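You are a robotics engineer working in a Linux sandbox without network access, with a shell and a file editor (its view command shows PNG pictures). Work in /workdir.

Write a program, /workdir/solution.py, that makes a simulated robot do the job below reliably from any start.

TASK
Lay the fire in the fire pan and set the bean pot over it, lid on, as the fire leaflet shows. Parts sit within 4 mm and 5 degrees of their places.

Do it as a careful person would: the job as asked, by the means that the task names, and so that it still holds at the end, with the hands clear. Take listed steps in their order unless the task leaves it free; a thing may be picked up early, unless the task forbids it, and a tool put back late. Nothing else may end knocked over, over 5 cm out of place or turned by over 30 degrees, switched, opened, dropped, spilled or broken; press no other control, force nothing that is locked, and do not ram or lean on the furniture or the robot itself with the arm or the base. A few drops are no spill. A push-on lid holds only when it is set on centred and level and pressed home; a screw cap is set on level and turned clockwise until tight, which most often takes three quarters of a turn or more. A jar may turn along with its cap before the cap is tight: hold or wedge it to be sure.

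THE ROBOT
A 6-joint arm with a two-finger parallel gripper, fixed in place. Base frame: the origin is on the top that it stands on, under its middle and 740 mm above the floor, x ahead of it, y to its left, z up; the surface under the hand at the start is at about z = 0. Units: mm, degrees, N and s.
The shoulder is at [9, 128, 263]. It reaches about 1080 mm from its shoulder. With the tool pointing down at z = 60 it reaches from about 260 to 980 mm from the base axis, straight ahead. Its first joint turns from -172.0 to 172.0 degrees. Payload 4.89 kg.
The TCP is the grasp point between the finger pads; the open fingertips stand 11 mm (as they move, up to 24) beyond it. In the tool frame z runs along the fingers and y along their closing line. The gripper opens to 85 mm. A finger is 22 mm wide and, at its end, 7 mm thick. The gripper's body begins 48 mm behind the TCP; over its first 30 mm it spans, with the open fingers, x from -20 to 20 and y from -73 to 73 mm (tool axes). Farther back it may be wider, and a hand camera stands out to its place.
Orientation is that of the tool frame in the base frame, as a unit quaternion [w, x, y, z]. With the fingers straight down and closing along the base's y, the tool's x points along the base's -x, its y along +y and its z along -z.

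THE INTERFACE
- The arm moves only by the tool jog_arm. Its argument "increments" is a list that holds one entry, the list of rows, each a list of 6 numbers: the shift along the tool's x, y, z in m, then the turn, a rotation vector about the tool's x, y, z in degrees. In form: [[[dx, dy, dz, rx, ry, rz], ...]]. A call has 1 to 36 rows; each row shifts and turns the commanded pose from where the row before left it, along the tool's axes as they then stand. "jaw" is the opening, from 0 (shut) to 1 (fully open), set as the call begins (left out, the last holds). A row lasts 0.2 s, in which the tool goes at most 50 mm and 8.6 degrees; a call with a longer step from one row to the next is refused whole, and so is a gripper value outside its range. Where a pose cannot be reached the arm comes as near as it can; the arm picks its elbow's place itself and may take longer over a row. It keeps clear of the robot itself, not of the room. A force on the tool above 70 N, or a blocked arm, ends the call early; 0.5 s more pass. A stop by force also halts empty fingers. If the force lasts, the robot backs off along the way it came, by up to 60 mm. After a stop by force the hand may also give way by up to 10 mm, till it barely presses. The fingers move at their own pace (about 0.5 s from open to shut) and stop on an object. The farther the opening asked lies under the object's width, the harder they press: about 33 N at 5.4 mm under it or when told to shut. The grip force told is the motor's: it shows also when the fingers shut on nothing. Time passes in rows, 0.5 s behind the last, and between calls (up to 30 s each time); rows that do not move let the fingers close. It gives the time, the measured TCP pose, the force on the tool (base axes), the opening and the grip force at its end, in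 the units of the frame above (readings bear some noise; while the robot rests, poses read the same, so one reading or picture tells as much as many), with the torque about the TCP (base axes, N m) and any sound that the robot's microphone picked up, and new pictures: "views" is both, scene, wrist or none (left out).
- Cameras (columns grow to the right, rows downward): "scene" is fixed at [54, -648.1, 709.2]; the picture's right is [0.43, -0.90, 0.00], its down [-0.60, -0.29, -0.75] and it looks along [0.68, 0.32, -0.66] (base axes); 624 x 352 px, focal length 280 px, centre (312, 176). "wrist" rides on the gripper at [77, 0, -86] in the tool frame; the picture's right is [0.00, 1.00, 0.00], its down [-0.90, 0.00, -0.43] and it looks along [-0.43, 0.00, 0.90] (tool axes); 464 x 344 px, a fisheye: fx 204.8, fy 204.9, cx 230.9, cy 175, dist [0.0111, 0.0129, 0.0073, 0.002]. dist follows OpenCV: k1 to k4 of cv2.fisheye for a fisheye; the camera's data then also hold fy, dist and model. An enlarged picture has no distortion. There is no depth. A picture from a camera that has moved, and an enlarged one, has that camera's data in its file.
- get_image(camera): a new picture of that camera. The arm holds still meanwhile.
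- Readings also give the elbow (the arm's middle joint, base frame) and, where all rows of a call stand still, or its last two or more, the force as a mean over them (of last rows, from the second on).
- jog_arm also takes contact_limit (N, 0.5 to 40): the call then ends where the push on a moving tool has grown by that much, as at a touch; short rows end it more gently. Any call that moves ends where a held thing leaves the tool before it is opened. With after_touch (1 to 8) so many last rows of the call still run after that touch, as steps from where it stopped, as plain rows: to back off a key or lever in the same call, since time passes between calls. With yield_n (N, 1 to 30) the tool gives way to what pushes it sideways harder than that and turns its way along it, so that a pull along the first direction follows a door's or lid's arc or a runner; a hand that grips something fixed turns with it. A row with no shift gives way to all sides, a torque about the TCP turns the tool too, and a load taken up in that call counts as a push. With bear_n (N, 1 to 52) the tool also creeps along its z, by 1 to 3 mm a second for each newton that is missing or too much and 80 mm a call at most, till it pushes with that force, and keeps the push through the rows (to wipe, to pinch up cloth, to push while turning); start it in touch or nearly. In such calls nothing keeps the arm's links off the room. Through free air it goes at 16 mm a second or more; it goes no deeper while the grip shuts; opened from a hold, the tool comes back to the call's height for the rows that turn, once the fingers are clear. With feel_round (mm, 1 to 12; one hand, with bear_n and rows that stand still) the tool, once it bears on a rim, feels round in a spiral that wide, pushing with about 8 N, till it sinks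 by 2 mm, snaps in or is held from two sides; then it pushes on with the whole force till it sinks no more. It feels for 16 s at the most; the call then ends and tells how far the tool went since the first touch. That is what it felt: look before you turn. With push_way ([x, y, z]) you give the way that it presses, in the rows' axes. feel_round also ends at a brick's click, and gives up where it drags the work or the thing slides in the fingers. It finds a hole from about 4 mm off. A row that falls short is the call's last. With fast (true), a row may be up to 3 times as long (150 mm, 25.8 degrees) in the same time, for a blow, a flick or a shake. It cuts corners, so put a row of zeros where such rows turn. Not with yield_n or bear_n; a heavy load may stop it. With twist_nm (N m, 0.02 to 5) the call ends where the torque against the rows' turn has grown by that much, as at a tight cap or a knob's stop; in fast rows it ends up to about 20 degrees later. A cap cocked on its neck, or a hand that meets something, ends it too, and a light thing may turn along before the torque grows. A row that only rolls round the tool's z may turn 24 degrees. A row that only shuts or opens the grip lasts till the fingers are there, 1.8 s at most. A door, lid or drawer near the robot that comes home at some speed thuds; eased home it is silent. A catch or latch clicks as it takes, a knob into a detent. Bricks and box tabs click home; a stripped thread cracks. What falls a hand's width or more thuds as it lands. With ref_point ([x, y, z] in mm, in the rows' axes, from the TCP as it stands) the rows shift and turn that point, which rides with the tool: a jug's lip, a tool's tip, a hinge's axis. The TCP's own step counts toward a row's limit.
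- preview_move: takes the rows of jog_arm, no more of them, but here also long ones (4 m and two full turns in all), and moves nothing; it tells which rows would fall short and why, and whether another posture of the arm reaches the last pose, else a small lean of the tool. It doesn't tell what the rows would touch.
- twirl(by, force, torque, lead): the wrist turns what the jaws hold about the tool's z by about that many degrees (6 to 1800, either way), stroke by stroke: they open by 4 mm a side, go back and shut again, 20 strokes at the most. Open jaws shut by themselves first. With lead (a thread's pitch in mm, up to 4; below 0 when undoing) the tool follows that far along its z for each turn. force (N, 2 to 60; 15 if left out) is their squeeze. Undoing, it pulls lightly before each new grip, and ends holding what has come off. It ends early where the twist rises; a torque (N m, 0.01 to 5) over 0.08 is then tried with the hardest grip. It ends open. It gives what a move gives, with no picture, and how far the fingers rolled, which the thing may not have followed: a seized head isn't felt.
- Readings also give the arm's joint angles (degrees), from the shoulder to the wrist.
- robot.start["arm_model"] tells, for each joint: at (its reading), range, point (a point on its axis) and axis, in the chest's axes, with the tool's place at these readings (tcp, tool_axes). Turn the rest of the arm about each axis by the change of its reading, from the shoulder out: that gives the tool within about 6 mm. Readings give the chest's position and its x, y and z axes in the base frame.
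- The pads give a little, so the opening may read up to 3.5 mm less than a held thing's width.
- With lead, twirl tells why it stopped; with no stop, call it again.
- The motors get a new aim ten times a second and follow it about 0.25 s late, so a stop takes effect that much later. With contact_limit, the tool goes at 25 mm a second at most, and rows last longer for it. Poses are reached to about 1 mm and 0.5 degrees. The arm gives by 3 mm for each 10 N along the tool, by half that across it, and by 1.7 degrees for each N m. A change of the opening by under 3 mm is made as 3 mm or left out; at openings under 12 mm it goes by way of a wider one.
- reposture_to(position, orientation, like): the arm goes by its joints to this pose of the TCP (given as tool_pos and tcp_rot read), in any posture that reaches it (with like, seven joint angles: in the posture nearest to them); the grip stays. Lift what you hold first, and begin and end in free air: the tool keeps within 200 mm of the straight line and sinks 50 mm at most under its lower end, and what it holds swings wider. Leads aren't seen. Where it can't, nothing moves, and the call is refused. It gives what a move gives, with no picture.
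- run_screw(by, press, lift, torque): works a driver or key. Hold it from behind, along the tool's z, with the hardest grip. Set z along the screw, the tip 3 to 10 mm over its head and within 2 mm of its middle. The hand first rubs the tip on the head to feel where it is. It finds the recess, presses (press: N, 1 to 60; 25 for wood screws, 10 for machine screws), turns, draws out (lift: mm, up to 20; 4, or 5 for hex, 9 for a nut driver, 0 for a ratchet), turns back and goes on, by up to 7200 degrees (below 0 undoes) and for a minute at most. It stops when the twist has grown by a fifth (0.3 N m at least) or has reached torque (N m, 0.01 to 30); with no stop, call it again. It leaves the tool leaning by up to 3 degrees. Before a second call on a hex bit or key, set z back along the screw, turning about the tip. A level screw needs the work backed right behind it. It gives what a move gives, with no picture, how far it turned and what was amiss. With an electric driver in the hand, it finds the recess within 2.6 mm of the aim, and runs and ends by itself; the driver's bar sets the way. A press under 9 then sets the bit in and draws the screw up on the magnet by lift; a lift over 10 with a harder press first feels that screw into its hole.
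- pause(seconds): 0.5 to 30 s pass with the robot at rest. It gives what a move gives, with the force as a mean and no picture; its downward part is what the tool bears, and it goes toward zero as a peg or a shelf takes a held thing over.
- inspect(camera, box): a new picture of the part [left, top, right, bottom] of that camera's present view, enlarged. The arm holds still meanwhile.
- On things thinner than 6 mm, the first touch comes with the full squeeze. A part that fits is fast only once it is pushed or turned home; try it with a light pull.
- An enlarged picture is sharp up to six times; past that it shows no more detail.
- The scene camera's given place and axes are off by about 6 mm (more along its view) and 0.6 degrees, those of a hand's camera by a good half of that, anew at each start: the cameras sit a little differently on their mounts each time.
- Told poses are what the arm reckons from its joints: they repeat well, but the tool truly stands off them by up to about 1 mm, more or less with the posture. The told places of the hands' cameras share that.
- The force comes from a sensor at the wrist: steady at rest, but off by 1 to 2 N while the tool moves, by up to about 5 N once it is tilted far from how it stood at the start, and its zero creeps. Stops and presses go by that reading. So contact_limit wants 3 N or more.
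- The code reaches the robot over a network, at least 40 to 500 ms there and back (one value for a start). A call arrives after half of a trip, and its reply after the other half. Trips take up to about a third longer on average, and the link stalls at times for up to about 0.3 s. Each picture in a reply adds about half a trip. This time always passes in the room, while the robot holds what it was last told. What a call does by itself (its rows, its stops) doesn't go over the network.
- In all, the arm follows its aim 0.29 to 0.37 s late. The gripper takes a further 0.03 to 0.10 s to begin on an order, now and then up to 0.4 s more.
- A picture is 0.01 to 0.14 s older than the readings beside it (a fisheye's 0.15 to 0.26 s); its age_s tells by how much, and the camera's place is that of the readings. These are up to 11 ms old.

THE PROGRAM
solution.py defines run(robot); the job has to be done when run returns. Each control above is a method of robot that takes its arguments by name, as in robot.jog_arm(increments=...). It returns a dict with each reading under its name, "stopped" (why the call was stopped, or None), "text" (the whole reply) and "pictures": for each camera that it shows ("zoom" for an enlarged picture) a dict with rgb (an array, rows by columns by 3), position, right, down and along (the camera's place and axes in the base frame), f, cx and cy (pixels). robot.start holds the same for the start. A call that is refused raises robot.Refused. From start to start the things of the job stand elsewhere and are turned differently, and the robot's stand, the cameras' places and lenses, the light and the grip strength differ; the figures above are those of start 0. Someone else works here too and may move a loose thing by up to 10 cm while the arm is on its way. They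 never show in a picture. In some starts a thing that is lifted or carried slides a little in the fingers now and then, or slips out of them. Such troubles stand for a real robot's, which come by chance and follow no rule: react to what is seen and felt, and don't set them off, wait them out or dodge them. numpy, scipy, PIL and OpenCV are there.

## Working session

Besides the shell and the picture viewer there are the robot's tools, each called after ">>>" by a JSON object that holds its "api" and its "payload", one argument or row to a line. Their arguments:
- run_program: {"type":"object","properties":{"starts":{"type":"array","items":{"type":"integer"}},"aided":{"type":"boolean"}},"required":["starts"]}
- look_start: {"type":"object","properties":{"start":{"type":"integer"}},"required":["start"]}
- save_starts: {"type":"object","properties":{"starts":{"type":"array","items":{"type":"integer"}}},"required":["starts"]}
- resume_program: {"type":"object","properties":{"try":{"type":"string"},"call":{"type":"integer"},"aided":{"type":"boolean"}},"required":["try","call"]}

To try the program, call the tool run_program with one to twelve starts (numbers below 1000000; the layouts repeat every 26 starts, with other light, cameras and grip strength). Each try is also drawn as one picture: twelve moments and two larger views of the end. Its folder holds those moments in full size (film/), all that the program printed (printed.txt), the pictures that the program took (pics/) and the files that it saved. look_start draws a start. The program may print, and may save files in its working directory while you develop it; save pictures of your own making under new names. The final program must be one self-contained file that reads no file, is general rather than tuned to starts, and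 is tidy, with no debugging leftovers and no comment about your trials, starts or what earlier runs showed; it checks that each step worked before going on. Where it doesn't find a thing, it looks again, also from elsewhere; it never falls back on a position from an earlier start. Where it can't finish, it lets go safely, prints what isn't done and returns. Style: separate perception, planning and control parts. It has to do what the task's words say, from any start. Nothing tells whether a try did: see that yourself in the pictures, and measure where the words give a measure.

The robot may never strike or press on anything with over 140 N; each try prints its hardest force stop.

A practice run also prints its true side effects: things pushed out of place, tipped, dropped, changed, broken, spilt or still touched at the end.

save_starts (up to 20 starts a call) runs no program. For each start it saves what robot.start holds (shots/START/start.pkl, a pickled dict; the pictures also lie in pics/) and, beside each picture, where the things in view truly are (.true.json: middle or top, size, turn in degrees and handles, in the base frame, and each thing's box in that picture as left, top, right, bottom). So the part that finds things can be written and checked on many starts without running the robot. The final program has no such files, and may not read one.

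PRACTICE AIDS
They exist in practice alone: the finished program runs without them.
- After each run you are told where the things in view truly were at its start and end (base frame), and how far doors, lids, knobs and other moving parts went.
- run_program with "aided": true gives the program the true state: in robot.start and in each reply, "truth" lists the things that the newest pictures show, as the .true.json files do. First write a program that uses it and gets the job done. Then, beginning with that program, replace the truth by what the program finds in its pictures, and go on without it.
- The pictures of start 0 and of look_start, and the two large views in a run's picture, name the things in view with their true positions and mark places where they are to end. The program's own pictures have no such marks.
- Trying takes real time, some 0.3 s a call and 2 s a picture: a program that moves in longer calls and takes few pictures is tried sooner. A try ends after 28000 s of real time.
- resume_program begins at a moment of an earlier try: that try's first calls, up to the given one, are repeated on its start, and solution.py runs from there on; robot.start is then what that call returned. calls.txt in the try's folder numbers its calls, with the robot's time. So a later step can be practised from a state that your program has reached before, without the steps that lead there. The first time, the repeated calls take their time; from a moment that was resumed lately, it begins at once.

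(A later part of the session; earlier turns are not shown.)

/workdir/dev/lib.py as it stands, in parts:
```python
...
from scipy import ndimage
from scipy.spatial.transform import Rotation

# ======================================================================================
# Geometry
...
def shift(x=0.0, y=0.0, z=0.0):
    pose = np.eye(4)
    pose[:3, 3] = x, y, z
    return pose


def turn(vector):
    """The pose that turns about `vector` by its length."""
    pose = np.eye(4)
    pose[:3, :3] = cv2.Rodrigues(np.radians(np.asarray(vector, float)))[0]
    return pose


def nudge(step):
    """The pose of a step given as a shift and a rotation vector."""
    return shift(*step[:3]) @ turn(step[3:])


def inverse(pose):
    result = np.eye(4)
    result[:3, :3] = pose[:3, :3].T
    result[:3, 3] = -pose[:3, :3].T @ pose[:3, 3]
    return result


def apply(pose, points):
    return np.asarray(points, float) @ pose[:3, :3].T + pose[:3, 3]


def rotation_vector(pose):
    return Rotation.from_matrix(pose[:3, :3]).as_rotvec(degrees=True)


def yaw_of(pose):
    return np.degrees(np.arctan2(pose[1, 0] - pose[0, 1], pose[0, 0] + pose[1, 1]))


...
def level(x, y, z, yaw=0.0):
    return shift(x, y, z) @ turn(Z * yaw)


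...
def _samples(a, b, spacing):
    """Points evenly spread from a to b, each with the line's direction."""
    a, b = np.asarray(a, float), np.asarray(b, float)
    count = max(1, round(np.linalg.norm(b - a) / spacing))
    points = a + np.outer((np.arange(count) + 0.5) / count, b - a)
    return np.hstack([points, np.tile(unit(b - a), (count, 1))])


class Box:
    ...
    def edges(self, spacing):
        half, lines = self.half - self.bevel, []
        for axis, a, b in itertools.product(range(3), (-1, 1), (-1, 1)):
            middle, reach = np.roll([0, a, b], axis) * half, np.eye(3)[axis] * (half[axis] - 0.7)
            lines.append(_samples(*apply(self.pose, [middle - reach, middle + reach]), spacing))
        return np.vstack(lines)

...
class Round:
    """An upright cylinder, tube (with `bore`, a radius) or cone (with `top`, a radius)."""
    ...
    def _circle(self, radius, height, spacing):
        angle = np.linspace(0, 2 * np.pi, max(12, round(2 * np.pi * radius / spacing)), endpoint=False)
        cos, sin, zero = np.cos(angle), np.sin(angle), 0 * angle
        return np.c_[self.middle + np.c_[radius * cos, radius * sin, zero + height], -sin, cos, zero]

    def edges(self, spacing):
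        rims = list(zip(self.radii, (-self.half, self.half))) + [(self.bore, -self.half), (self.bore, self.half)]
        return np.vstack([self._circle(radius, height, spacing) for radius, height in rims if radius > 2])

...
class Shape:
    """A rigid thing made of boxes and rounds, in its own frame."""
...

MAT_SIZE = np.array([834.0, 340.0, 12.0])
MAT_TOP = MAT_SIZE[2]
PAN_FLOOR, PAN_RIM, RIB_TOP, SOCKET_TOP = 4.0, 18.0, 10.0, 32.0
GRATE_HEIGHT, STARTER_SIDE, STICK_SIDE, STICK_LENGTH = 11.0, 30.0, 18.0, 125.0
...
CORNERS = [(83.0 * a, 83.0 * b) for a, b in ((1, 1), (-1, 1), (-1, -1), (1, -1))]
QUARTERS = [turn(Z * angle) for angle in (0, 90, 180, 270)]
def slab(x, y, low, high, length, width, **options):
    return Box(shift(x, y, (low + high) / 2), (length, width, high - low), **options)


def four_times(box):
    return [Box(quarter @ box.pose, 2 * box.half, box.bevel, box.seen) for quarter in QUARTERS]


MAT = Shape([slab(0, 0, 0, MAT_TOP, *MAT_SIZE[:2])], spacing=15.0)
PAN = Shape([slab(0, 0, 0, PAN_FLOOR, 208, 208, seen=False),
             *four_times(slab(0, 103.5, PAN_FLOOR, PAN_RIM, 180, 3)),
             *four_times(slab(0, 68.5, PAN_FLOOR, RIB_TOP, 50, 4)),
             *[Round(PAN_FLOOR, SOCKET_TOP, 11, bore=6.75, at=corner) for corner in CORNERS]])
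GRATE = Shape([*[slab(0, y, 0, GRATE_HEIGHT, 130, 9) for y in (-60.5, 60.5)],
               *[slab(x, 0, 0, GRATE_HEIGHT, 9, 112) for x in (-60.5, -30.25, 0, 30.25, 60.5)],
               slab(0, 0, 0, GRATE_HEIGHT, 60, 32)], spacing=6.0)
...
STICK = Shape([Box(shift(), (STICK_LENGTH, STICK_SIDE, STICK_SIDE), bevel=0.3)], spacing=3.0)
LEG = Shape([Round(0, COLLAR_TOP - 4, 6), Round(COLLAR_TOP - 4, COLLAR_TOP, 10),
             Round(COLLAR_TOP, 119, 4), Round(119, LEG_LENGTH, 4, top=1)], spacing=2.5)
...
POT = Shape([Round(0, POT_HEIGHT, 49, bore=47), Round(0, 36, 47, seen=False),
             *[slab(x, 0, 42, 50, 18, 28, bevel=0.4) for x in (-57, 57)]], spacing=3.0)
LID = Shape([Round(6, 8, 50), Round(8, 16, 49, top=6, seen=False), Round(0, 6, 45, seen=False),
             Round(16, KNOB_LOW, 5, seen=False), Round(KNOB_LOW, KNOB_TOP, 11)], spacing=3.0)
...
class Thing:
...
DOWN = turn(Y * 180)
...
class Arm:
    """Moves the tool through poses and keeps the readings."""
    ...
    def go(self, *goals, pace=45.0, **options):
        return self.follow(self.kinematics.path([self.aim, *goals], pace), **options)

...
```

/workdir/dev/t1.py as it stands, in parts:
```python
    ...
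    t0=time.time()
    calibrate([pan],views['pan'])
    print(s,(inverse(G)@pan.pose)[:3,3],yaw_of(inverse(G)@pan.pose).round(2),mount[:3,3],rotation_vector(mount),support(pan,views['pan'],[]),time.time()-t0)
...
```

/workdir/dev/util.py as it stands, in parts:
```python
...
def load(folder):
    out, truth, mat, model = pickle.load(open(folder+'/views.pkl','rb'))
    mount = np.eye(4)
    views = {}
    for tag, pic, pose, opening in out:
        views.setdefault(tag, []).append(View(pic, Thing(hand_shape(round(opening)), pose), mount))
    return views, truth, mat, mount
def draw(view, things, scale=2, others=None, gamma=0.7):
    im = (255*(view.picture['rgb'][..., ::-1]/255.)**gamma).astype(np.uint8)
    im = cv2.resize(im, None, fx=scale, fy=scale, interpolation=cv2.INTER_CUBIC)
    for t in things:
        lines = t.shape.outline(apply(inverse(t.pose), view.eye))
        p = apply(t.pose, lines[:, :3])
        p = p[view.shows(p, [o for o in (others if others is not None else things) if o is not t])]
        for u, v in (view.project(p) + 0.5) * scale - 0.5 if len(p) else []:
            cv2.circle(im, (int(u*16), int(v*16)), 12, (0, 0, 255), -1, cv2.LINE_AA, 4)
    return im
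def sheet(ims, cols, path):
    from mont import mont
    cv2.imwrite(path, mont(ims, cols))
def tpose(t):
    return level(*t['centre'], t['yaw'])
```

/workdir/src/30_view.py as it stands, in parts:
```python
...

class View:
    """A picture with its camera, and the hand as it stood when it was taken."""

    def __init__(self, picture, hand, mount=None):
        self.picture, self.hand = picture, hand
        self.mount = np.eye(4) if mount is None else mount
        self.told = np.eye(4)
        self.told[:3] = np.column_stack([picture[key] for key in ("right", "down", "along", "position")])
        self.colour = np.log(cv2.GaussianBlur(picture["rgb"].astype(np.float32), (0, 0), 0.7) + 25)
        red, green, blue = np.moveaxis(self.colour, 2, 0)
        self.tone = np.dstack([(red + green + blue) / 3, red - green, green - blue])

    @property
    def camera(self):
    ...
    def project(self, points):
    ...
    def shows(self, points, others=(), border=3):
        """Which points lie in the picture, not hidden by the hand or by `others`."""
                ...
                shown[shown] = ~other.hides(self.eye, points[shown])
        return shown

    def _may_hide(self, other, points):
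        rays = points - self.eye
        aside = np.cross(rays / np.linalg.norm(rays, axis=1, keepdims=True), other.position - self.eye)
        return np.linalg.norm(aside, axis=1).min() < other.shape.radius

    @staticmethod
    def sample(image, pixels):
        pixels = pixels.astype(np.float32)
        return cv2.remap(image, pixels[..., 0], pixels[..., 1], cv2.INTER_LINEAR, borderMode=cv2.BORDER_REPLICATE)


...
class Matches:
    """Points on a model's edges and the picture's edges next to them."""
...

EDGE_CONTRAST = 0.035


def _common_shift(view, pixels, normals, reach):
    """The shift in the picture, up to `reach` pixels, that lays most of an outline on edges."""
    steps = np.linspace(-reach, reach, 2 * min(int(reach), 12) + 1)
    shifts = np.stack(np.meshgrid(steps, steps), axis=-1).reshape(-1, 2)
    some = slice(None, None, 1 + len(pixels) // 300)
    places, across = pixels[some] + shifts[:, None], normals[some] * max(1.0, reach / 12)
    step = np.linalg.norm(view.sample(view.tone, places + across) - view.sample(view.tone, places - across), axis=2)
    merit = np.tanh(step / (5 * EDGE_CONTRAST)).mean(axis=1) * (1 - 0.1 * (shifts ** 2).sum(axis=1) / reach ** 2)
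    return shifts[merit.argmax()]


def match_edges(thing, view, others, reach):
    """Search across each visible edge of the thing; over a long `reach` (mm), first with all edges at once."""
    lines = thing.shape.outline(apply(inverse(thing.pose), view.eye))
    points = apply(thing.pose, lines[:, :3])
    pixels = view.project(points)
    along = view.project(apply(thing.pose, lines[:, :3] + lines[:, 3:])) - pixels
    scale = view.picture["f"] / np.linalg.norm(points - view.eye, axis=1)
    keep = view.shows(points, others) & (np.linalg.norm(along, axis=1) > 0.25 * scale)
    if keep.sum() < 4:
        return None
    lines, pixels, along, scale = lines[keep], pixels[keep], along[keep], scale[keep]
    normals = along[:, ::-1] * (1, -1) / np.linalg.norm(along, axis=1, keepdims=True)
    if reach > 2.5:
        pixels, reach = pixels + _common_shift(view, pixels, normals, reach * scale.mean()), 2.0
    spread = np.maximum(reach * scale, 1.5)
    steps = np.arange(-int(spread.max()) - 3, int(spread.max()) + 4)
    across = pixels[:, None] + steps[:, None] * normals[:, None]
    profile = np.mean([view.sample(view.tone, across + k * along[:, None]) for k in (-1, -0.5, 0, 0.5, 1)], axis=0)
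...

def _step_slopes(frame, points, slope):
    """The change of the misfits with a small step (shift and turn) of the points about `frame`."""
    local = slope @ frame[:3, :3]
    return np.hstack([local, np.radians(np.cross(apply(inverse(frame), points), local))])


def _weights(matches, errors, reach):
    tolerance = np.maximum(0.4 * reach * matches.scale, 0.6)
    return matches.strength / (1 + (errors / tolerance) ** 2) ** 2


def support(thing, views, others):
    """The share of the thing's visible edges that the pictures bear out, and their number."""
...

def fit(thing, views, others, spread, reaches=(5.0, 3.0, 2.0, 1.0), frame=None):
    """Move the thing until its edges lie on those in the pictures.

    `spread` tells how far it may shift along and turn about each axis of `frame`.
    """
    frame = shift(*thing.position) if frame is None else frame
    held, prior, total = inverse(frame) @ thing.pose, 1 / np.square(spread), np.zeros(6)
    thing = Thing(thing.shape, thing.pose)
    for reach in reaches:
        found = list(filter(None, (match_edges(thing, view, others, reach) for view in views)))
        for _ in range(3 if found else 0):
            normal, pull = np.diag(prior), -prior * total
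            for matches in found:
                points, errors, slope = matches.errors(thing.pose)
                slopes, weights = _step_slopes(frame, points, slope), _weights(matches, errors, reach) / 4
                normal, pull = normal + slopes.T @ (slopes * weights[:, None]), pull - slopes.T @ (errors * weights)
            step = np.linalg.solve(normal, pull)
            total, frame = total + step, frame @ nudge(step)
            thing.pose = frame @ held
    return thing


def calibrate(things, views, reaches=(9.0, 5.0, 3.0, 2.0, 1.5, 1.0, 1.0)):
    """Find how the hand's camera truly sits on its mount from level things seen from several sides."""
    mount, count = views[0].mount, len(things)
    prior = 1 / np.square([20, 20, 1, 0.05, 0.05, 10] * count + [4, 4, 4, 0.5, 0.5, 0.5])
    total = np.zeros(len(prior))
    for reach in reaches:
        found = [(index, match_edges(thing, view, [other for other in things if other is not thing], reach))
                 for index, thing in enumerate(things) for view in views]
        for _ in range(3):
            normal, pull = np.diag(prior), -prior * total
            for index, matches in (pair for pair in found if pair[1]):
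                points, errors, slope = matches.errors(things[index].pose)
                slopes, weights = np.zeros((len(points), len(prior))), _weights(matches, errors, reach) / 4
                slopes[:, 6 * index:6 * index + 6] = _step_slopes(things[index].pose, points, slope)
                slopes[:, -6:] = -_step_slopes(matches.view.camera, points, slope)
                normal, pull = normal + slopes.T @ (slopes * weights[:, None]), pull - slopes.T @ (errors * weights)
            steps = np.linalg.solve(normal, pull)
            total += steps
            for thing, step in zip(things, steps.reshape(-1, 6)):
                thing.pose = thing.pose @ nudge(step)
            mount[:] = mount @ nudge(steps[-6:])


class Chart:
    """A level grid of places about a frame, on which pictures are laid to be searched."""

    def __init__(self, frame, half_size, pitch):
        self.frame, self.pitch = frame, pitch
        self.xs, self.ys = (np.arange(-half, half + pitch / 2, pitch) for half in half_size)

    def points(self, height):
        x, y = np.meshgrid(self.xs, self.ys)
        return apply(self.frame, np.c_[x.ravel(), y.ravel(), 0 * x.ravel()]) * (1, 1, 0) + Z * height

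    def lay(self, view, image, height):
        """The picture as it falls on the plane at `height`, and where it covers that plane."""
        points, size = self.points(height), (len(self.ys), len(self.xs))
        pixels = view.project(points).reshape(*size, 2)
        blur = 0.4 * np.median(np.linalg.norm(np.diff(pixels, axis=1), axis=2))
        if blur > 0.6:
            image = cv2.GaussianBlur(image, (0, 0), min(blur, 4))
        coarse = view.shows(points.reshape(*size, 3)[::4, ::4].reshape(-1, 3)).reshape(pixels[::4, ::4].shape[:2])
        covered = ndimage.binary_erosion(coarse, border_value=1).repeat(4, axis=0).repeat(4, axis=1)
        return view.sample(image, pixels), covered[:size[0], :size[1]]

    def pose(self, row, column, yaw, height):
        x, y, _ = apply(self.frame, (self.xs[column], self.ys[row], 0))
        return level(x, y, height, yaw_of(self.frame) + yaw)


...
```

View /workdir/dev/a.png

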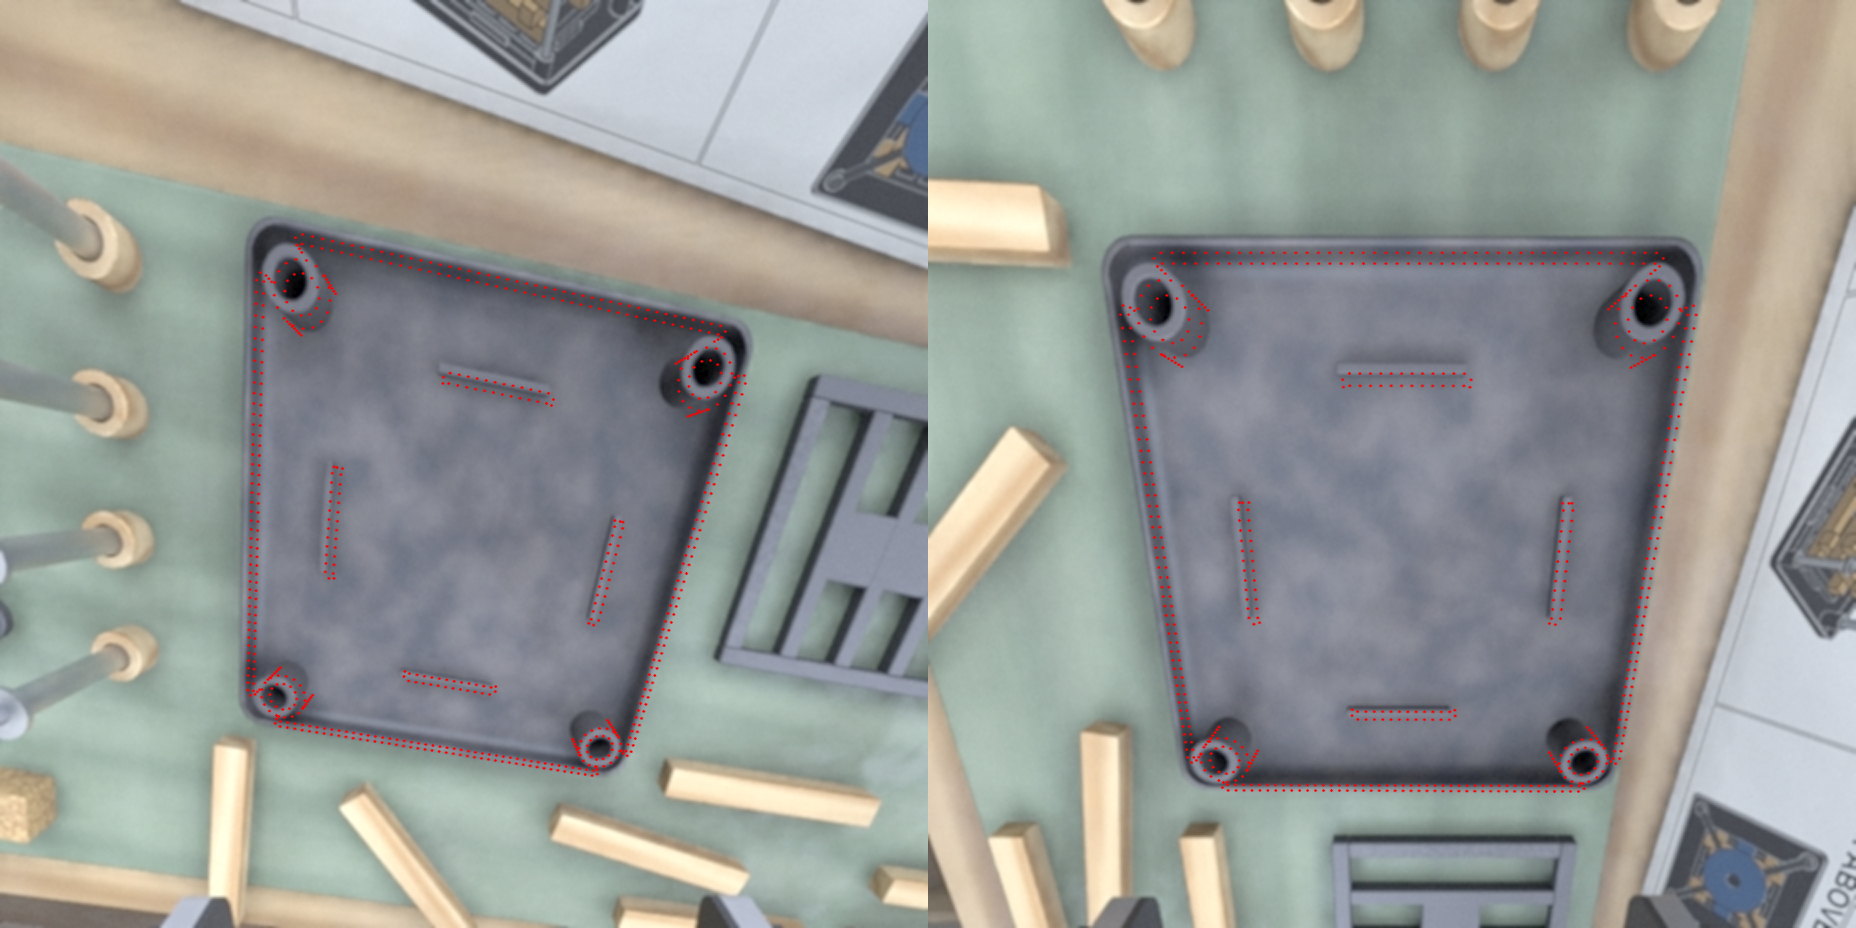

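```bash
cd /workdir; cat > dev/t2.py <<'EOF'
from util import *
SOCK=Shape([Round(28,32,11,bore=6.75,at=c) for c in CORNERS]+[Round(4,28,11,at=c,seen=False) for c in CORNERS],spacing=2)
views, truth, mat, mount = load(f'runs/012_start0')
G=level(800,143,12,0)
pan=Thing(SOCK,G@shift(-205,-30,0))
ims=[]
for v in views['pan']:
    t=fit(pan,[v],[],(20,20,20,2,2,2),reaches=(9,5,3,2,1,1))
    print((inverse(pan.pose)@t.pose)[:3,3],rotation_vector(t.pose),support(t,[v],[]))
    m=match_edges(pan,v,[],9.0)
    im=draw(v,[t],scale=3)
    for u,w in (m.found+.5)*3-.5: cv2.circle(im,(int(u),int(w)),1,(0,255,0),-1)
    ims.append(im)
cv2.imwrite('dev/a.png',ims[1][300:1250,200:1250])
EOF
python dev/t2.py | tail -6
```

```text
[ 0.53  1.06 -0.68] [0.69 0.19 0.08] (np.float64(0.45262086567310206), 240)
[-1.43  0.36 -0.66] [-0.24  0.24  0.23] (np.float64(0.3889255321220279), 240)
[-1.61 -1.44 -0.45] [-0.27 -0.35  0.38] (np.float64(0.44157916634063854), 240)
```

View /workdir/dev/a.png

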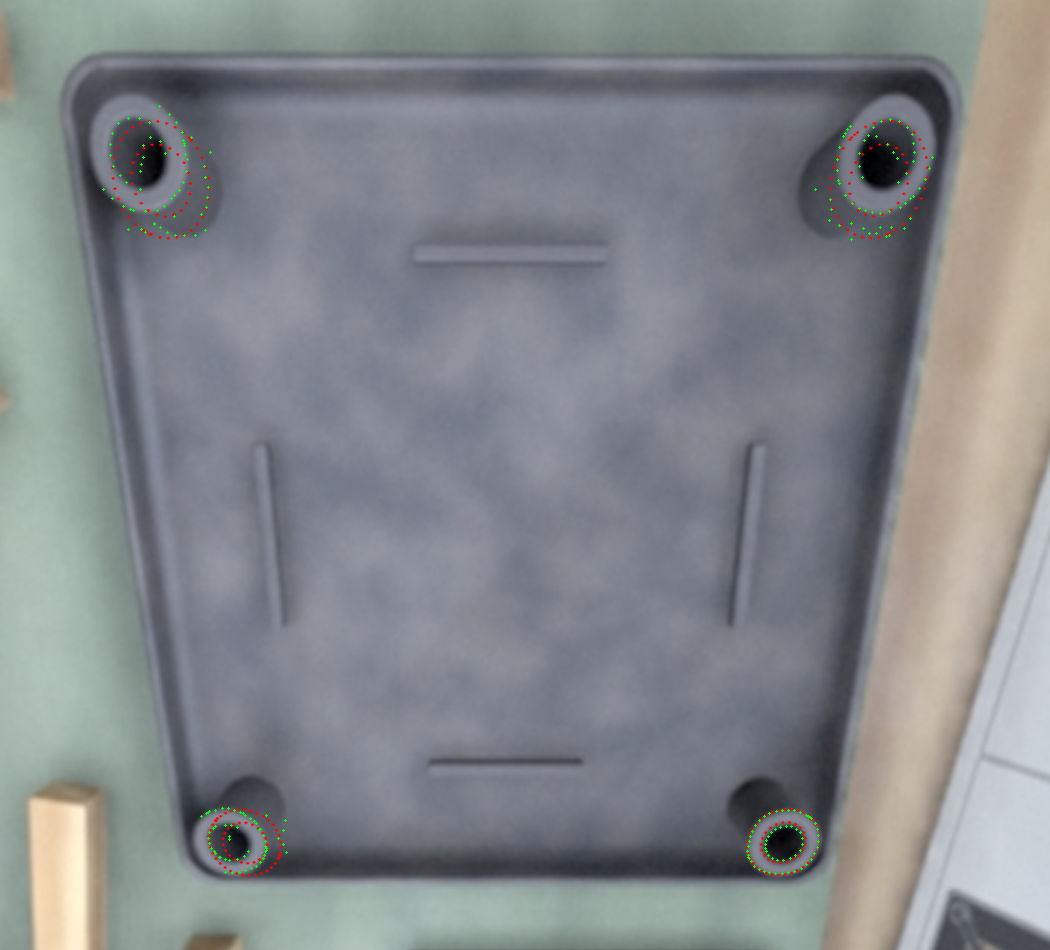

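```bash
cd /workdir; python - <<'EOF'
p='src/30_view.py'; s=open(p).read()
a=s.index('def _common_shift'); b=s.index('def _step_slopes')
s=s[:a]+'''def visible_outline(thing, view, others):
    """The thing's edge points that the view shows, their pixels, their run in pixels per mm, and the scale."""
    lines = thing.shape.outline(apply(inverse(thing.pose), view.eye))
    points = apply(thing.pose, lines[:, :3])
    pixels = view.project(points)
    along = view.project(apply(thing.pose, lines[:, :3] + lines[:, 3:])) - pixels
    scale = view.picture["f"] / np.linalg.norm(points - view.eye, axis=1)
    keep = view.shows(points, others) & (np.linalg.norm(along, axis=1) > 0.25 * scale)
    return lines[keep, :3], pixels[keep], along[keep], scale[keep]


def match_edges(thing, view, others, reach):
    """Search across each visible edge of the thing, up to `reach` mm to either side."""
    points, pixels, along, scale = visible_outline(thing, view, others)
    if len(points) < 4:
        return None
    normals = along[:, ::-1] * (1, -1) / np.linalg.norm(along, axis=1, keepdims=True)
    spread = np.maximum(reach * scale, 1.5)
    steps = np.arange(-int(spread.max()) - 3, int(spread.max()) + 4)
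    across = pixels[:, None] + steps[:, None] * normals[:, None]
    profile = np.mean([sample(view.tone, across + k * along[:, None]) for k in (-1, -0.5, 0, 0.5, 1)], axis=0)
    slope = np.linalg.norm(np.gradient(profile, axis=1), axis=2)
    left, middle, right = slope[:, :-2], slope[:, 1:-1], slope[:, 2:]
    merit = (middle >= left) * (middle > right) * np.tanh(middle / (3 * EDGE_CONTRAST))
    merit = merit * np.exp(-(steps[1:-1] / spread[:, None]) ** 2)
    best = np.arange(len(points)), merit.argmax(axis=1)
    bend = np.minimum(left[best] - 2 * middle[best] + right[best], -1e-9)
    offset = steps[1:-1][best[1]] + np.clip((left[best] - right[best]) / (2 * bend), -0.5, 0.5)
    strength = np.clip(middle[best] / EDGE_CONTRAST - 0.25, 0, 1) * (merit[best] > 0)
    return Matches(view, points, normals, scale, pixels + offset[:, None] * normals, strength)


def search(thing, views, others, spread, frame=None):
    """Try many poses within `spread` along and about the axes of `frame`; keep the one that lies best on edges."""
    frame = shift(*thing.position) if frame is None else frame
    held, spread, best = inverse(frame) @ thing.pose, np.asarray(spread, float), np.zeros(6)
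    order = np.argsort(np.argsort(-spread * np.repeat([1, np.radians(thing.shape.radius)], 3)))
    outlines = [(view, *visible_outline(thing, view, others)) for view in views]
    total = sum(len(outline[1]) for outline in outlines)
    some = slice(None, None, 1 + total // 250)
    for share, count, blur in ((1, 1500, 1.6), (0.3, 400, 1.0), (0.1, 150, 0.6)):
        steps = np.clip(best + SCATTER[:count, order] * spread * share, -1.2 * spread, 1.2 * spread)
        turns, merit = Rotation.from_rotvec(steps[:, 3:], degrees=True).as_matrix(), np.zeros(count)
        for view, points, _, along, scale in (outline for outline in outlines if len(outline[1])):
            moved = apply(held, points[some]) @ turns.transpose(0, 2, 1) + steps[:, None, :3]
            pixels = view.project(apply(frame, moved.reshape(-1, 3))).reshape(count, -1, 2)
            merit += (sample(view.edges(blur * scale.mean()), pixels) * doubled(along[some])).sum(axis=(1, 2))
        best = steps[np.argmax(merit * (1 - 0.03 * ((steps / spread) ** 2).sum(axis=1)))]
    return Thing(thing.shape, frame @ nudge(best) @ held)


'''+s[b:]
s=s.replace('''class View:''','''EDGE_CONTRAST = 0.035
SCATTER = 2 * qmc.Halton(6, scramble=False).random(1500) - 1
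SCATTER[0] = 0


def sample(image, pixels):
    pixels = pixels.astype(np.float32)
    return cv2.remap(image, pixels[..., 0], pixels[..., 1], cv2.INTER_LINEAR, borderMode=cv2.BORDER_REPLICATE)


def doubled(directions):
    """Unit vectors at twice the directions' angles, so that opposite directions agree."""
    angle = 2 * np.arctan2(directions[..., 1], directions[..., 0])
    return np.stack([np.cos(angle), np.sin(angle)], axis=-1).astype(np.float32)


def edge_field(tone):
    """The crests of a picture's edges: at each, its strength times its doubled direction."""
    down, right = np.gradient(tone, axis=(0, 1))
    xx, yy, xy = (right * right).sum(axis=2), (down * down).sum(axis=2), (right * down).sum(axis=2)
    slope, angle = np.sqrt(np.hypot(xx - yy, 2 * xy)), np.arctan2(2 * xy, xx - yy) / 2
    grid, across = np.dstack(np.indices(slope.shape)[::-1]), np.dstack([np.cos(angle), np.sin(angle)])
    crest = (slope >= sample(slope, grid + across)) & (slope > sample(slope, grid - across))
    return -doubled(across) * (crest * np.tanh(slope / (2 * EDGE_CONTRAST)))[..., None]


def spread_edges(edges, blur):
    return cv2.GaussianBlur(edges, (0, 0), blur) * np.float32(2.5 * blur)


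class View:''',1)
s=s.replace('''

EDGE_CONTRAST = 0.035


def visible_outline''','''

def visible_outline''')
s=s.replace('''    @staticmethod
    def sample(image, pixels):
        pixels = pixels.astype(np.float32)
        return cv2.remap(image, pixels[..., 0], pixels[..., 1], cv2.INTER_LINEAR, borderMode=cv2.BORDER_REPLICATE)
''','''    def edges(self, blur):
        """The picture's edges, spread over about `blur` pixels."""
        level_of_blur = max(0, round(2 * np.log2(blur)))
        if level_of_blur not in self._edges:
            if None not in self._edges:
                self._edges[None] = edge_field(self.tone)
            self._edges[level_of_blur] = spread_edges(self._edges[None], 2 ** (level_of_blur / 2))
        return self._edges[level_of_blur]
''')
s=s.replace('''red - green, green - blue])
''','''red - green, green - blue])
        self._edges = {}
''')
s=s.replace("view.sample(","sample(")
s=s.replace("reaches=(5.0, 3.0, 2.0, 1.0)","reaches=(2.0, 1.5, 1.0)")
a=s.index('def calibrate'); b=s.index('class Chart')
s=s[:a]+'''def calibrate(thing, views):
    """Find how the hand's camera truly sits on its mount from a level thing seen from several sides."""
    mount, total = views[0].mount, np.zeros(12)
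    prior = 1 / np.square([20, 20, 1, 0.05, 0.05, 10, 4, 4, 4, 0.5, 0.5, 0.5])
    seen = [fit(search(thing, [view], [], (12, 12, 12, 0.1, 0.1, 3)), [view], [], (5, 5, 5, 1, 1, 1)) for view in views]
    for reaches in ((30, 10, 3, 1.5), (1.5, 1.5), (1, 1)):
        found = list(filter(None, (match_edges(each, view, [], reaches[-1]) for each, view in zip(seen, views))))
        for reach in reaches:
            normal, pull = np.diag(prior), -prior * total
            for matches in found:
                points, errors, slope = matches.errors(thing.pose)
                slopes = np.hstack([_step_slopes(thing.pose, points, slope),
                                    -_step_slopes(matches.view.camera, points, slope)])
                weights = _weights(matches, errors, reach) / 4
                normal, pull = normal + slopes.T @ (slopes * weights[:, None]), pull - slopes.T @ (errors * weights)
            step = np.linalg.solve(normal, pull)
            total, thing.pose, mount[:] = total + step, thing.pose @ nudge(step[:6]), mount @ nudge(step[6:])
        seen = [thing] * len(views)


'''+s[b:]
open(p,'w').write(s)
p='src/10_geometry.py'; s=open(p).read()
s=s.replace("from scipy.spatial.transform import Rotation\n","from scipy.spatial.transform import Rotation\nfrom scipy.stats import qmc\n")
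open(p,'w').write(s)
EOF
cat src/[1-5]*.py > dev/lib.py; sed -i 's/calibrate(\[pan\]/calibrate(pan/' dev/t1.py; python dev/t1.py
```

```text
0 [-205.46  -30.7     0.38] 0.18 [0.94 0.11 6.73] [-0.18  0.01  0.  ] (np.float64(0.6832619720721039), 720) 0.21887612342834473
2 [-206.51  -29.54    0.25] -0.15 [ 1.6  -0.44  4.21] [-0.04 -0.01 -0.01] (np.float64(0.6727609275347579), 720) 0.18678593635559082
5 [-205.05  -28.78   -0.06] 0.59 [-1.66  0.2  -1.  ] [ 0.08 -0.03  0.01] (np.float64(0.7089490887243991), 720) 0.1956007480621338
8 [-204.87  -30.79    0.07] 0.04 [-0.5   3.04  2.56] [-0.18  0.18  0.06] (np.float64(0.6545333595581333), 720) 0.18427610397338867
10 [-205.63  -29.37    0.13] -0.11 [ 0.5  -1.    1.71] [-0.07 -0.07 -0.02] (np.float64(0.716916233337433), 720) 0.19646024703979492
17 [-205.21  -30.31   -0.05] -0.04 [ 2.09  0.72 -0.55] [0.04 0.16 0.06] (np.float64(0.7419993813030679), 720) 0.18464231491088867
21 [-204.33  -30.29    0.42] -0.14 [ 0.21 -2.72  6.15] [-0.1  -0.29 -0.14] (np.float64(0.6645271113421934), 709) 0.1872398853302002
23 [-204.27  -29.7     0.42] 0.09 [ 2.67 -3.08  6.03] [-0.16  0.31  0.11] (np.float64(0.6998076642409579), 720) 0.19423389434814453
```

View /workdir/dev/a.png

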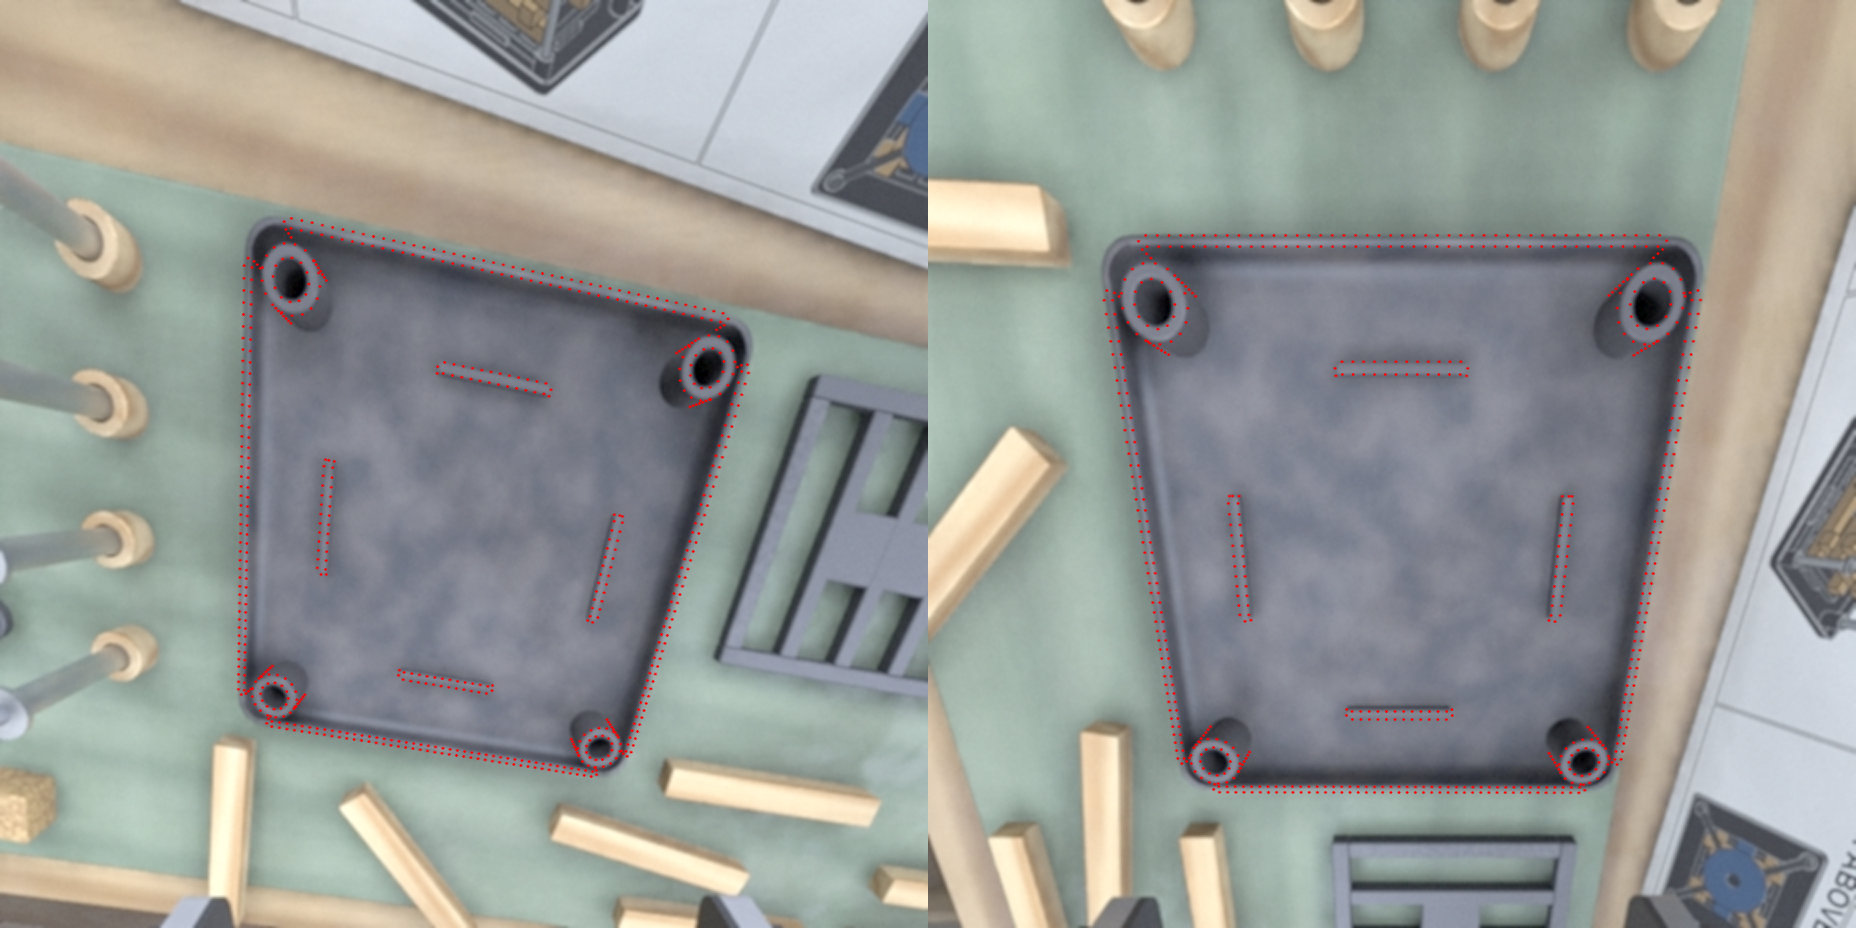

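```bash
cd /workdir; cat > dev/t3.py <<'EOF'
from util import *
SOCK=Shape([Round(28,32,11,bore=6.75,at=c) for c in CORNERS]+[Round(4,28,11,at=c,seen=False) for c in CORNERS],spacing=2)
RIM=Shape(four_times(slab(0,103.5,14,18,170,3))+[slab(0,0,0,14,210,210,seen=False)])
for s in (0,2,5,8,10,17,21,23):
    views, truth, mat, mount = load(f'runs/012_start{s}')
    g=[t for t in truth if t['name']=='fire grate'][0]
    G=level(*g['centre'][:2],12,g['yaw'])
    pan=Thing(SOCK,G@shift(-205,-30,0))
    calibrate(pan,views['pan'])
    V=views['pan']+views['survey']
    gr=fit(search(Thing(GRATE,G),V,[],(5,5,6,.1,.1,1)),V,[],(5,5,5,.1,.1,1))
    dz=[]
    for t in truth:
        if t['name']=='kindling stick' and t['tilt']==0:
            st=fit(search(Thing(STICK,tpose(t)),V,[],(5,5,6,.1,.1,1)),V,[],(5,5,5,.1,.1,1))
            dz.append(st.position-t['centre'])
    sp=[]
    for c in CORNERS:
        one=Thing(Shape([Round(28,32,11,bore=6.75),Round(4,28,11,seen=False)],spacing=2),pan.pose@shift(*c))
        one=fit(one,V,[],(3,3,3,.01,.01,.01)); sp.append(apply(inverse(pan.pose),one.position))
    sp=np.array(sp)
    print(s,'grate',gr.position-G[:3,3],'sticks',np.mean(dz,0),np.std(dz,0),'sock',abs(sp[:,:2]).mean().round(2),sp[:,2].mean().round(2))
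EOF
python dev/t3.py
```

```text
0 grate [ 0.1  -0.14 -3.58] sticks [ 0.25 -0.99 -3.75] [0.72 0.3  1.11] sock 83.17 -0.53
2 grate [-1.45  0.14 -2.83] sticks [-1.8  -0.06 -2.72] [0.2  0.42 0.56] sock 83.1 -0.01
5 grate [ 1.3   2.98 -3.17] sticks [ 3.05  2.14 -3.68] [0.65 1.52 0.82] sock 83.14 -0.3
8 grate [-0.61 -0.43 -1.69] sticks [ 0.08  0.02 -1.25] [0.54 1.01 1.98] sock 83.16 -0.5
10 grate [-0.68 -0.09 -1.65] sticks [-1.48  0.24 -1.96] [0.57 0.34 1.35] sock 83.19 -0.49
17 grate [ 0.21  0.06 -2.73] sticks [-0.37  0.   -2.51] [0.37 0.24 0.6 ] sock 83.23 -0.61
21 grate [ 1.14 -0.25 -4.65] sticks [-0.2  -0.11  1.06] [0.52 0.9  1.82] sock 83.08 0.01
23 grate [ 0.34  0.53 -2.61] sticks [ 0.98 -0.11 -3.42] [0.49 0.25 0.77] sock 83.07 -0.07
```

```bash
cd /workdir; cat > dev/t3.py <<'EOF'
from util import *
SOCK=Shape([Round(31,35,11,bore=6.75,at=c) for c in CORNERS]+[Round(4,31,11,at=c,seen=False) for c in CORNERS],spacing=2)
data=[]
for s in (0,2,5,8,10,17,21,23):
    views, truth, mat, mount = load(f'runs/012_start{s}')
    g=[t for t in truth if t['name']=='fire grate'][0]
    G=level(*g['centre'][:2],12,g['yaw'])
    pan=Thing(SOCK,G@shift(-205,-30,0))
    calibrate(pan,views['pan'])
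    data.append((pan,views,G))
def score(lines,pose,V):
    tot=0
    for v in V:
        p=apply(pose,lines[:,:3]); px=v.project(p); al=v.project(apply(pose,lines[:,:3]+lines[:,3:]))-px
        k=v.shows(p)
        if k.sum(): tot+=(sample(v.edges(1.0),px[k][None])[0]*doubled(al[k])).sum()/len(p)
    return tot/len(V)
def scan(name,make,rs,zs,key='pan'):
    M=np.array([[np.mean([score(make(r,z),pan.pose,V[key]) for pan,V,G in data]) for r in rs] for z in zs])
    pk=(M==ndimage.maximum_filter(M,3))
    print(name,[(float(rs[j]),float(zs[i]),round(M[i,j],2)) for i,j in sorted(zip(*np.where(pk)),key=lambda ij:-M[ij])[:5]])
def square(r,z,half=80): return np.vstack([lib._samples(*apply(q,[(-half,r,z),(half,r,z)]),8) for q in QUARTERS])
scan('rim',square,np.arange(97,110,.5),np.arange(0,34,1.5))
scan('rib',lambda r,z:square(r,z,22),np.arange(64,73,.5),np.arange(0,20,1.))
def circ(r,z): return np.vstack([Round(0,0,r,at=c)._circle(r,z,2) for c in CORNERS])
scan('sock',circ,np.arange(5,13,.25),np.arange(0,40,1.))
def line(a,b): return lib._samples(a,b,10)
scan('mat+y',lambda r,z:line((-100,r,z),(100,r,z)),np.arange(105,130,1.),np.array([-1,0.,1]),'pan')
scan('mat-y',lambda r,z:line((-300,r,z),(300,r,z)),np.arange(-250,-200,1.),np.array([-1,0.,1]),'survey')
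scan('mat-x',lambda r,z:line((r,-200,z),(r,100,z)),np.arange(-450,-390,1.),np.array([-1,0.,1]),'survey')
scan('mat+x',lambda r,z:line((r,-200,z),(r,100,z)),np.arange(390,450,1.),np.array([-1,0.,1]),'survey')
EOF
python dev/t3.py
```

```text
rim [(102.5, 19.5, np.float32(0.82)), (101.5, 4.5, np.float32(0.54)), (97.0, 7.5, np.float32(0.24)), (106.0, 33.0, np.float32(0.12)), (109.5, 30.0, np.float32(0.09))]
rib [(67.0, 9.0, np.float32(0.91)), (67.5, 6.0, np.float32(0.9)), (66.5, 11.0, np.float32(0.9)), (70.5, 8.0, np.float32(0.64)), (70.0, 11.0, np.float32(0.64))]
sock [(10.5, 36.0, np.float32(0.87)), (6.0, 36.0, np.float32(0.83)), (8.5, 30.0, np.float32(0.55)), (10.25, 5.0, np.float32(0.37)), (12.75, 15.0, np.float32(0.25))]
mat+y [(110.0, -1.0, np.float32(0.71)), (114.0, 0.0, np.float32(0.53)), (129.0, 1.0, np.float32(0.13)), (124.0, 0.0, np.float32(0.12))]
mat-y [(-224.0, -1.0, np.float32(0.41)), (-223.0, 1.0, np.float32(0.4)), (-217.0, 0.0, np.float32(0.13)), (-241.0, 1.0, np.float32(0.12)), (-242.0, -1.0, np.float32(0.12))]
mat-x [(-419.0, 1.0, np.float32(0.13)), (-427.0, 1.0, np.float32(0.01)), (-391.0, -1.0, np.float32(-0.0)), (-408.0, 1.0, np.float32(-0.01)), (-432.0, 1.0, np.float32(-0.01))]
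mat+x [(419.0, -1.0, np.float32(0.13)), (444.0, 1.0, np.float32(-0.02)), (390.0, -1.0, np.float32(-0.1))]
```

```bash
cd /workdir; python - <<'EOF'
p='src/20_models.py'; s=open(p).read()
s=s.replace("[834.0, 340.0, 12.0]","[838.0, 334.0, 12.0]").replace("= 4.0, 18.0, 10.0, 32.0","= 4.0, 20.0, 10.5, 35.5")
s=s.replace("slab(0, 0, 0, PAN_FLOOR, 208, 208, seen=False)","slab(0, 0, 0, PAN_FLOOR, 204, 204, seen=False)").replace("slab(0, 103.5, PAN_FLOOR, PAN_RIM, 180, 3)","slab(0, 101.2, PAN_FLOOR, PAN_RIM, 180, 3)")
s=s.replace("slab(0, 68.5, PAN_FLOOR, RIB_TOP, 50, 4)","slab(0, 68.5, PAN_FLOOR, RIB_TOP, 50, 3.6)").replace("11, bore=6.75, at=corner","10.6, bore=6.2, at=corner")
open(p,'w').write(s)
EOF
cat src/[1-5]*.py > dev/lib.py
cat > dev/collect2.py <<'EOF'

import pickle
CAMERA_AT = np.array([77.0, 0.0, -86.0])
def viewpoint(target, distance, yaw, lean=(0, 0, 0), inward=5.0):
    pose = turn(lean) @ turn(Z * yaw) @ DOWN
    ray = np.array([-np.sin(np.radians(inward)), 0, np.cos(np.radians(inward))])
    pose[:3, 3] = target - pose[:3, :3] @ (CAMERA_AT + ray * distance)
    return pose
def run(robot):
    arm = Arm(robot)
    out = []
    def snap(tag, pts):
        v = arm.view(pts)
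        out.append((tag, v.picture, arm.pose, arm.opening))
    def lean(az, a): return np.array([np.sin(np.radians(az)), -np.cos(np.radians(az)), 0]) * a   # tool points toward az
    def look(tag, thing, c, dist, yaw, ln=(0,0,0), up=False, inward=5.0):
        p = viewpoint(np.array(c, float), dist, yaw, ln, inward)
        print(tag, p[:3,3].round(), p[:3,2].round(2), arm.kinematics.reaches(p))
        if not arm.kinematics.reaches(p): return
        ways = [shift(0,0,max(0,300-arm.aim[2,3]))@arm.aim, shift(0,0,max(0,300-p[2,3]))@p, p]
        print(arm.go(*ways))
        snap(tag, thing.points)
    pan = Thing(PAN, level(595,113,12))
    for yaw, ln in ((-80,(0,0,0)),(0,(0,0,0)),(80,(0,0,0)),(0,lean(0,25)),(0,lean(180,20)),(90,lean(90,25))):
        look('pan', pan, (595,113,30), 300, yaw, ln)
    pot = Thing(POT, level(950,133,12,90))
    look('pot', pot, (950,133,50), 220, 0, lean(0,15))
    look('pot', pot, (950,133,50), 260, 20, lean(20,45))
    look('pot', pot, (950,133,50), 260, 60, lean(60,50), inward=12)
    lid = Thing(LID, level(265,-54,12))
    look('lid', lid, (265,-54,30), 220, 0, lean(180,15))
    look('lid', lid, (265,-54,30), 240, 130, lean(130,40))
    look('lid', lid, (265,-54,30), 260, 130, lean(130,55), inward=15)
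    leg = Thing(LEG, level(430,33,12))
    look('leg', leg, (430,33,80), 260, 100, lean(100,45), inward=12)
    look('leg', leg, (430,33,80), 260, 130, lean(140,45), inward=12)
    arm.go(shift(0,0,150)@arm.aim)
    pickle.dump((out, [], None, None), open('views.pkl', 'wb'))
EOF
cat dev/lib.py dev/collect2.py > solution.py
```

```text
(no output)
```

>>> {"api": "run_program", "payload": {
  "starts": [3]
}}

```text
start 3: the program ran to its end; ended at 47 s after 25 calls; force stops 0; side effects: none; picture: runs/013_start3/film.png
truly, at the start (base frame, mm): fire grate middle [800.0, 143.0, 18.0], turned 0.0 degrees; fire starter middle [367.0, -79.0, 27.0], turned 130.0 degrees; kindling stick middle [476.0, -37.0, 21.0], turned -180.0 degrees; kindling stick middle [513.0, -103.0, 21.0], turned -22.0 degrees; kindling stick middle [790.0, 10.0, 21.0], turned 0.0 degrees; kindling stick middle [790.0, -39.0, 21.0], turned 0.0 degrees; kindling stick middle [790.0, -88.0, 21.0], turned 0.0 degrees; kindling stick middle [947.0, 10.0, 21.0], turned 0.0 degrees; kindling stick middle [947.0, -39.0, 21.0], turned 0.0 degrees; kindling stick middle [947.0, -88.0, 21.0], turned 0.0 degrees; steel leg middle [430.0, 33.0, 76.0], turned 0.0 degrees; steel leg middle [430.0, 88.0, 76.0], turned 0.0 degrees; steel leg middle [430.0, 143.0, 76.0], turned 0.0 degrees; steel leg middle [430.0, 198.0, 76.0], turned 0.0 degrees; pot ring middle [280.0, 123.0, 25.0], turned 0.0 degrees; blue bean pot middle [950.0, 133.0, 40.0], turned 0.0 degrees
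truly, at the end (base frame, mm): fire grate middle [800.0, 143.0, 18.0], turned 0.0 degrees; fire starter middle [367.0, -79.0, 27.0], turned 130.0 degrees; kindling stick middle [476.0, -37.0, 21.0], turned -180.0 degrees; kindling stick middle [513.0, -103.0, 21.0], turned -22.0 degrees; kindling stick middle [790.0, 10.0, 21.0], turned 0.0 degrees; kindling stick middle [790.0, -39.0, 21.0], turned 0.0 degrees; kindling stick middle [790.0, -88.0, 21.0], turned 0.0 degrees; kindling stick middle [947.0, 10.0, 21.0], turned 0.0 degrees; kindling stick middle [947.0, -39.0, 21.0], turned 0.0 degrees; kindling stick middle [947.0, -88.0, 21.0], turned 0.0 degrees; steel leg middle [430.0, 33.0, 76.0], turned 0.0 degrees; steel leg middle [430.0, 88.0, 76.0], turned 0.0 degrees; steel leg middle [430.0, 143.0, 76.0], turned 0.0 degrees; steel leg middle [430.0, 198.0, 76.0], turned 0.0 degrees; pot ring middle [280.0, 123.0, 25.0], turned 0.0 degrees; blue bean pot middle [950.0, 133.0, 40.0], turned 0.0 degrees
pan [604.  63. 243.] [ 0. -0. -1.] True
True
pan [646. 113. 243.] [ 0.  0. -1.] True
True
pan [604. 163. 243.] [ 0.  0. -1.] True
True
pan [551. 113. 244.] [ 0.42  0.   -0.91] True
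True
pan [716. 113. 213.] [-0.34  0.   -0.94] True
True
pan [595.  69. 244.] [ 0.    0.42 -0.91] True
True
pot [971. 133. 194.] [ 0.26  0.   -0.97] True
True
pot [871. 104. 211.] [ 0.66  0.24 -0.71] True
True
pot [893.  34. 176.] [ 0.38  0.66 -0.64] True
True
lid [355. -54. 144.] [-0.26  0.   -0.97] True
True
lid [301. -96. 183.] [-0.41  0.49 -0.77] False
lid [ 348. -153.  133.] [-0.53  0.63 -0.57] False
leg [448. -68. 215.] [-0.12  0.7  -0.71] True
True
leg [511. -30. 215.] [-0.54  0.45 -0.71] True
True
```

```bash
cd /workdir; cat > dev/t4.py <<'EOF'
from util import *
views, truth, mat, mount = load(f'runs/013_start3')
pan=Thing(PAN,level(595,113,12))
calibrate(pan,views['pan'])
print(pan.position,yaw_of(pan.pose),mount[:3,3],rotation_vector(mount),[round(support(pan,[v],[])[0],2) for v in views['pan']])
for v in views['pan']:
    t=fit(pan,[v],[],(5,5,5,.01,.01,1)); print(t.position-pan.position)
ims=[]
for k,t in (('pot',Thing(POT,level(950,133,12,90))),('lid',Thing(LID,level(265,-54,12))),('leg',Thing(LEG,level(430,33,12)))):
    t=fit(search(t,views[k],[],(6,6,1,.1,.1,2)),views[k],[],(5,5,1,.1,.1,1))
    print(k,t.position,support(t,views[k],[]))
    ims+=[draw(v,[t],scale=1.4) for v in views[k]]
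sheet(ims,3,'dev/a.png')
EOF
sed -i 's/im = cv2.resize(im, None, fx=scale, fy=scale, interpolation=cv2.INTER_CUBIC)/im = cv2.resize(im, None, fx=scale, fy=scale, interpolation=cv2.INTER_CUBIC)/' dev/util.py; python dev/t4.py
```

```text
[595.33 111.53  11.02] -0.05832899799009482 [ 1.46  2.36 -0.44] [0.29 0.2  0.13] [np.float64(0.57), np.float64(0.55), np.float64(0.48), np.float64(0.56), np.float64(0.6), np.float64(0.47)]
[-0.22  0.12 -0.86]
[ 0.41  0.18 -0.89]
[ 0.4   0.57 -0.81]
[ 0.06  0.02 -0.23]
[ 0.02  0.23 -0.86]
[-0.25  0.7  -1.06]
pot [949.96 131.46  11.36] (np.float64(0.7224603063621193), 1000)
lid [265.65 -56.18  12.18] (np.float64(0.8950678139968226), 155)
leg [430.21  31.56  12.68] (np.float64(0.7922731620769388), 286)
```

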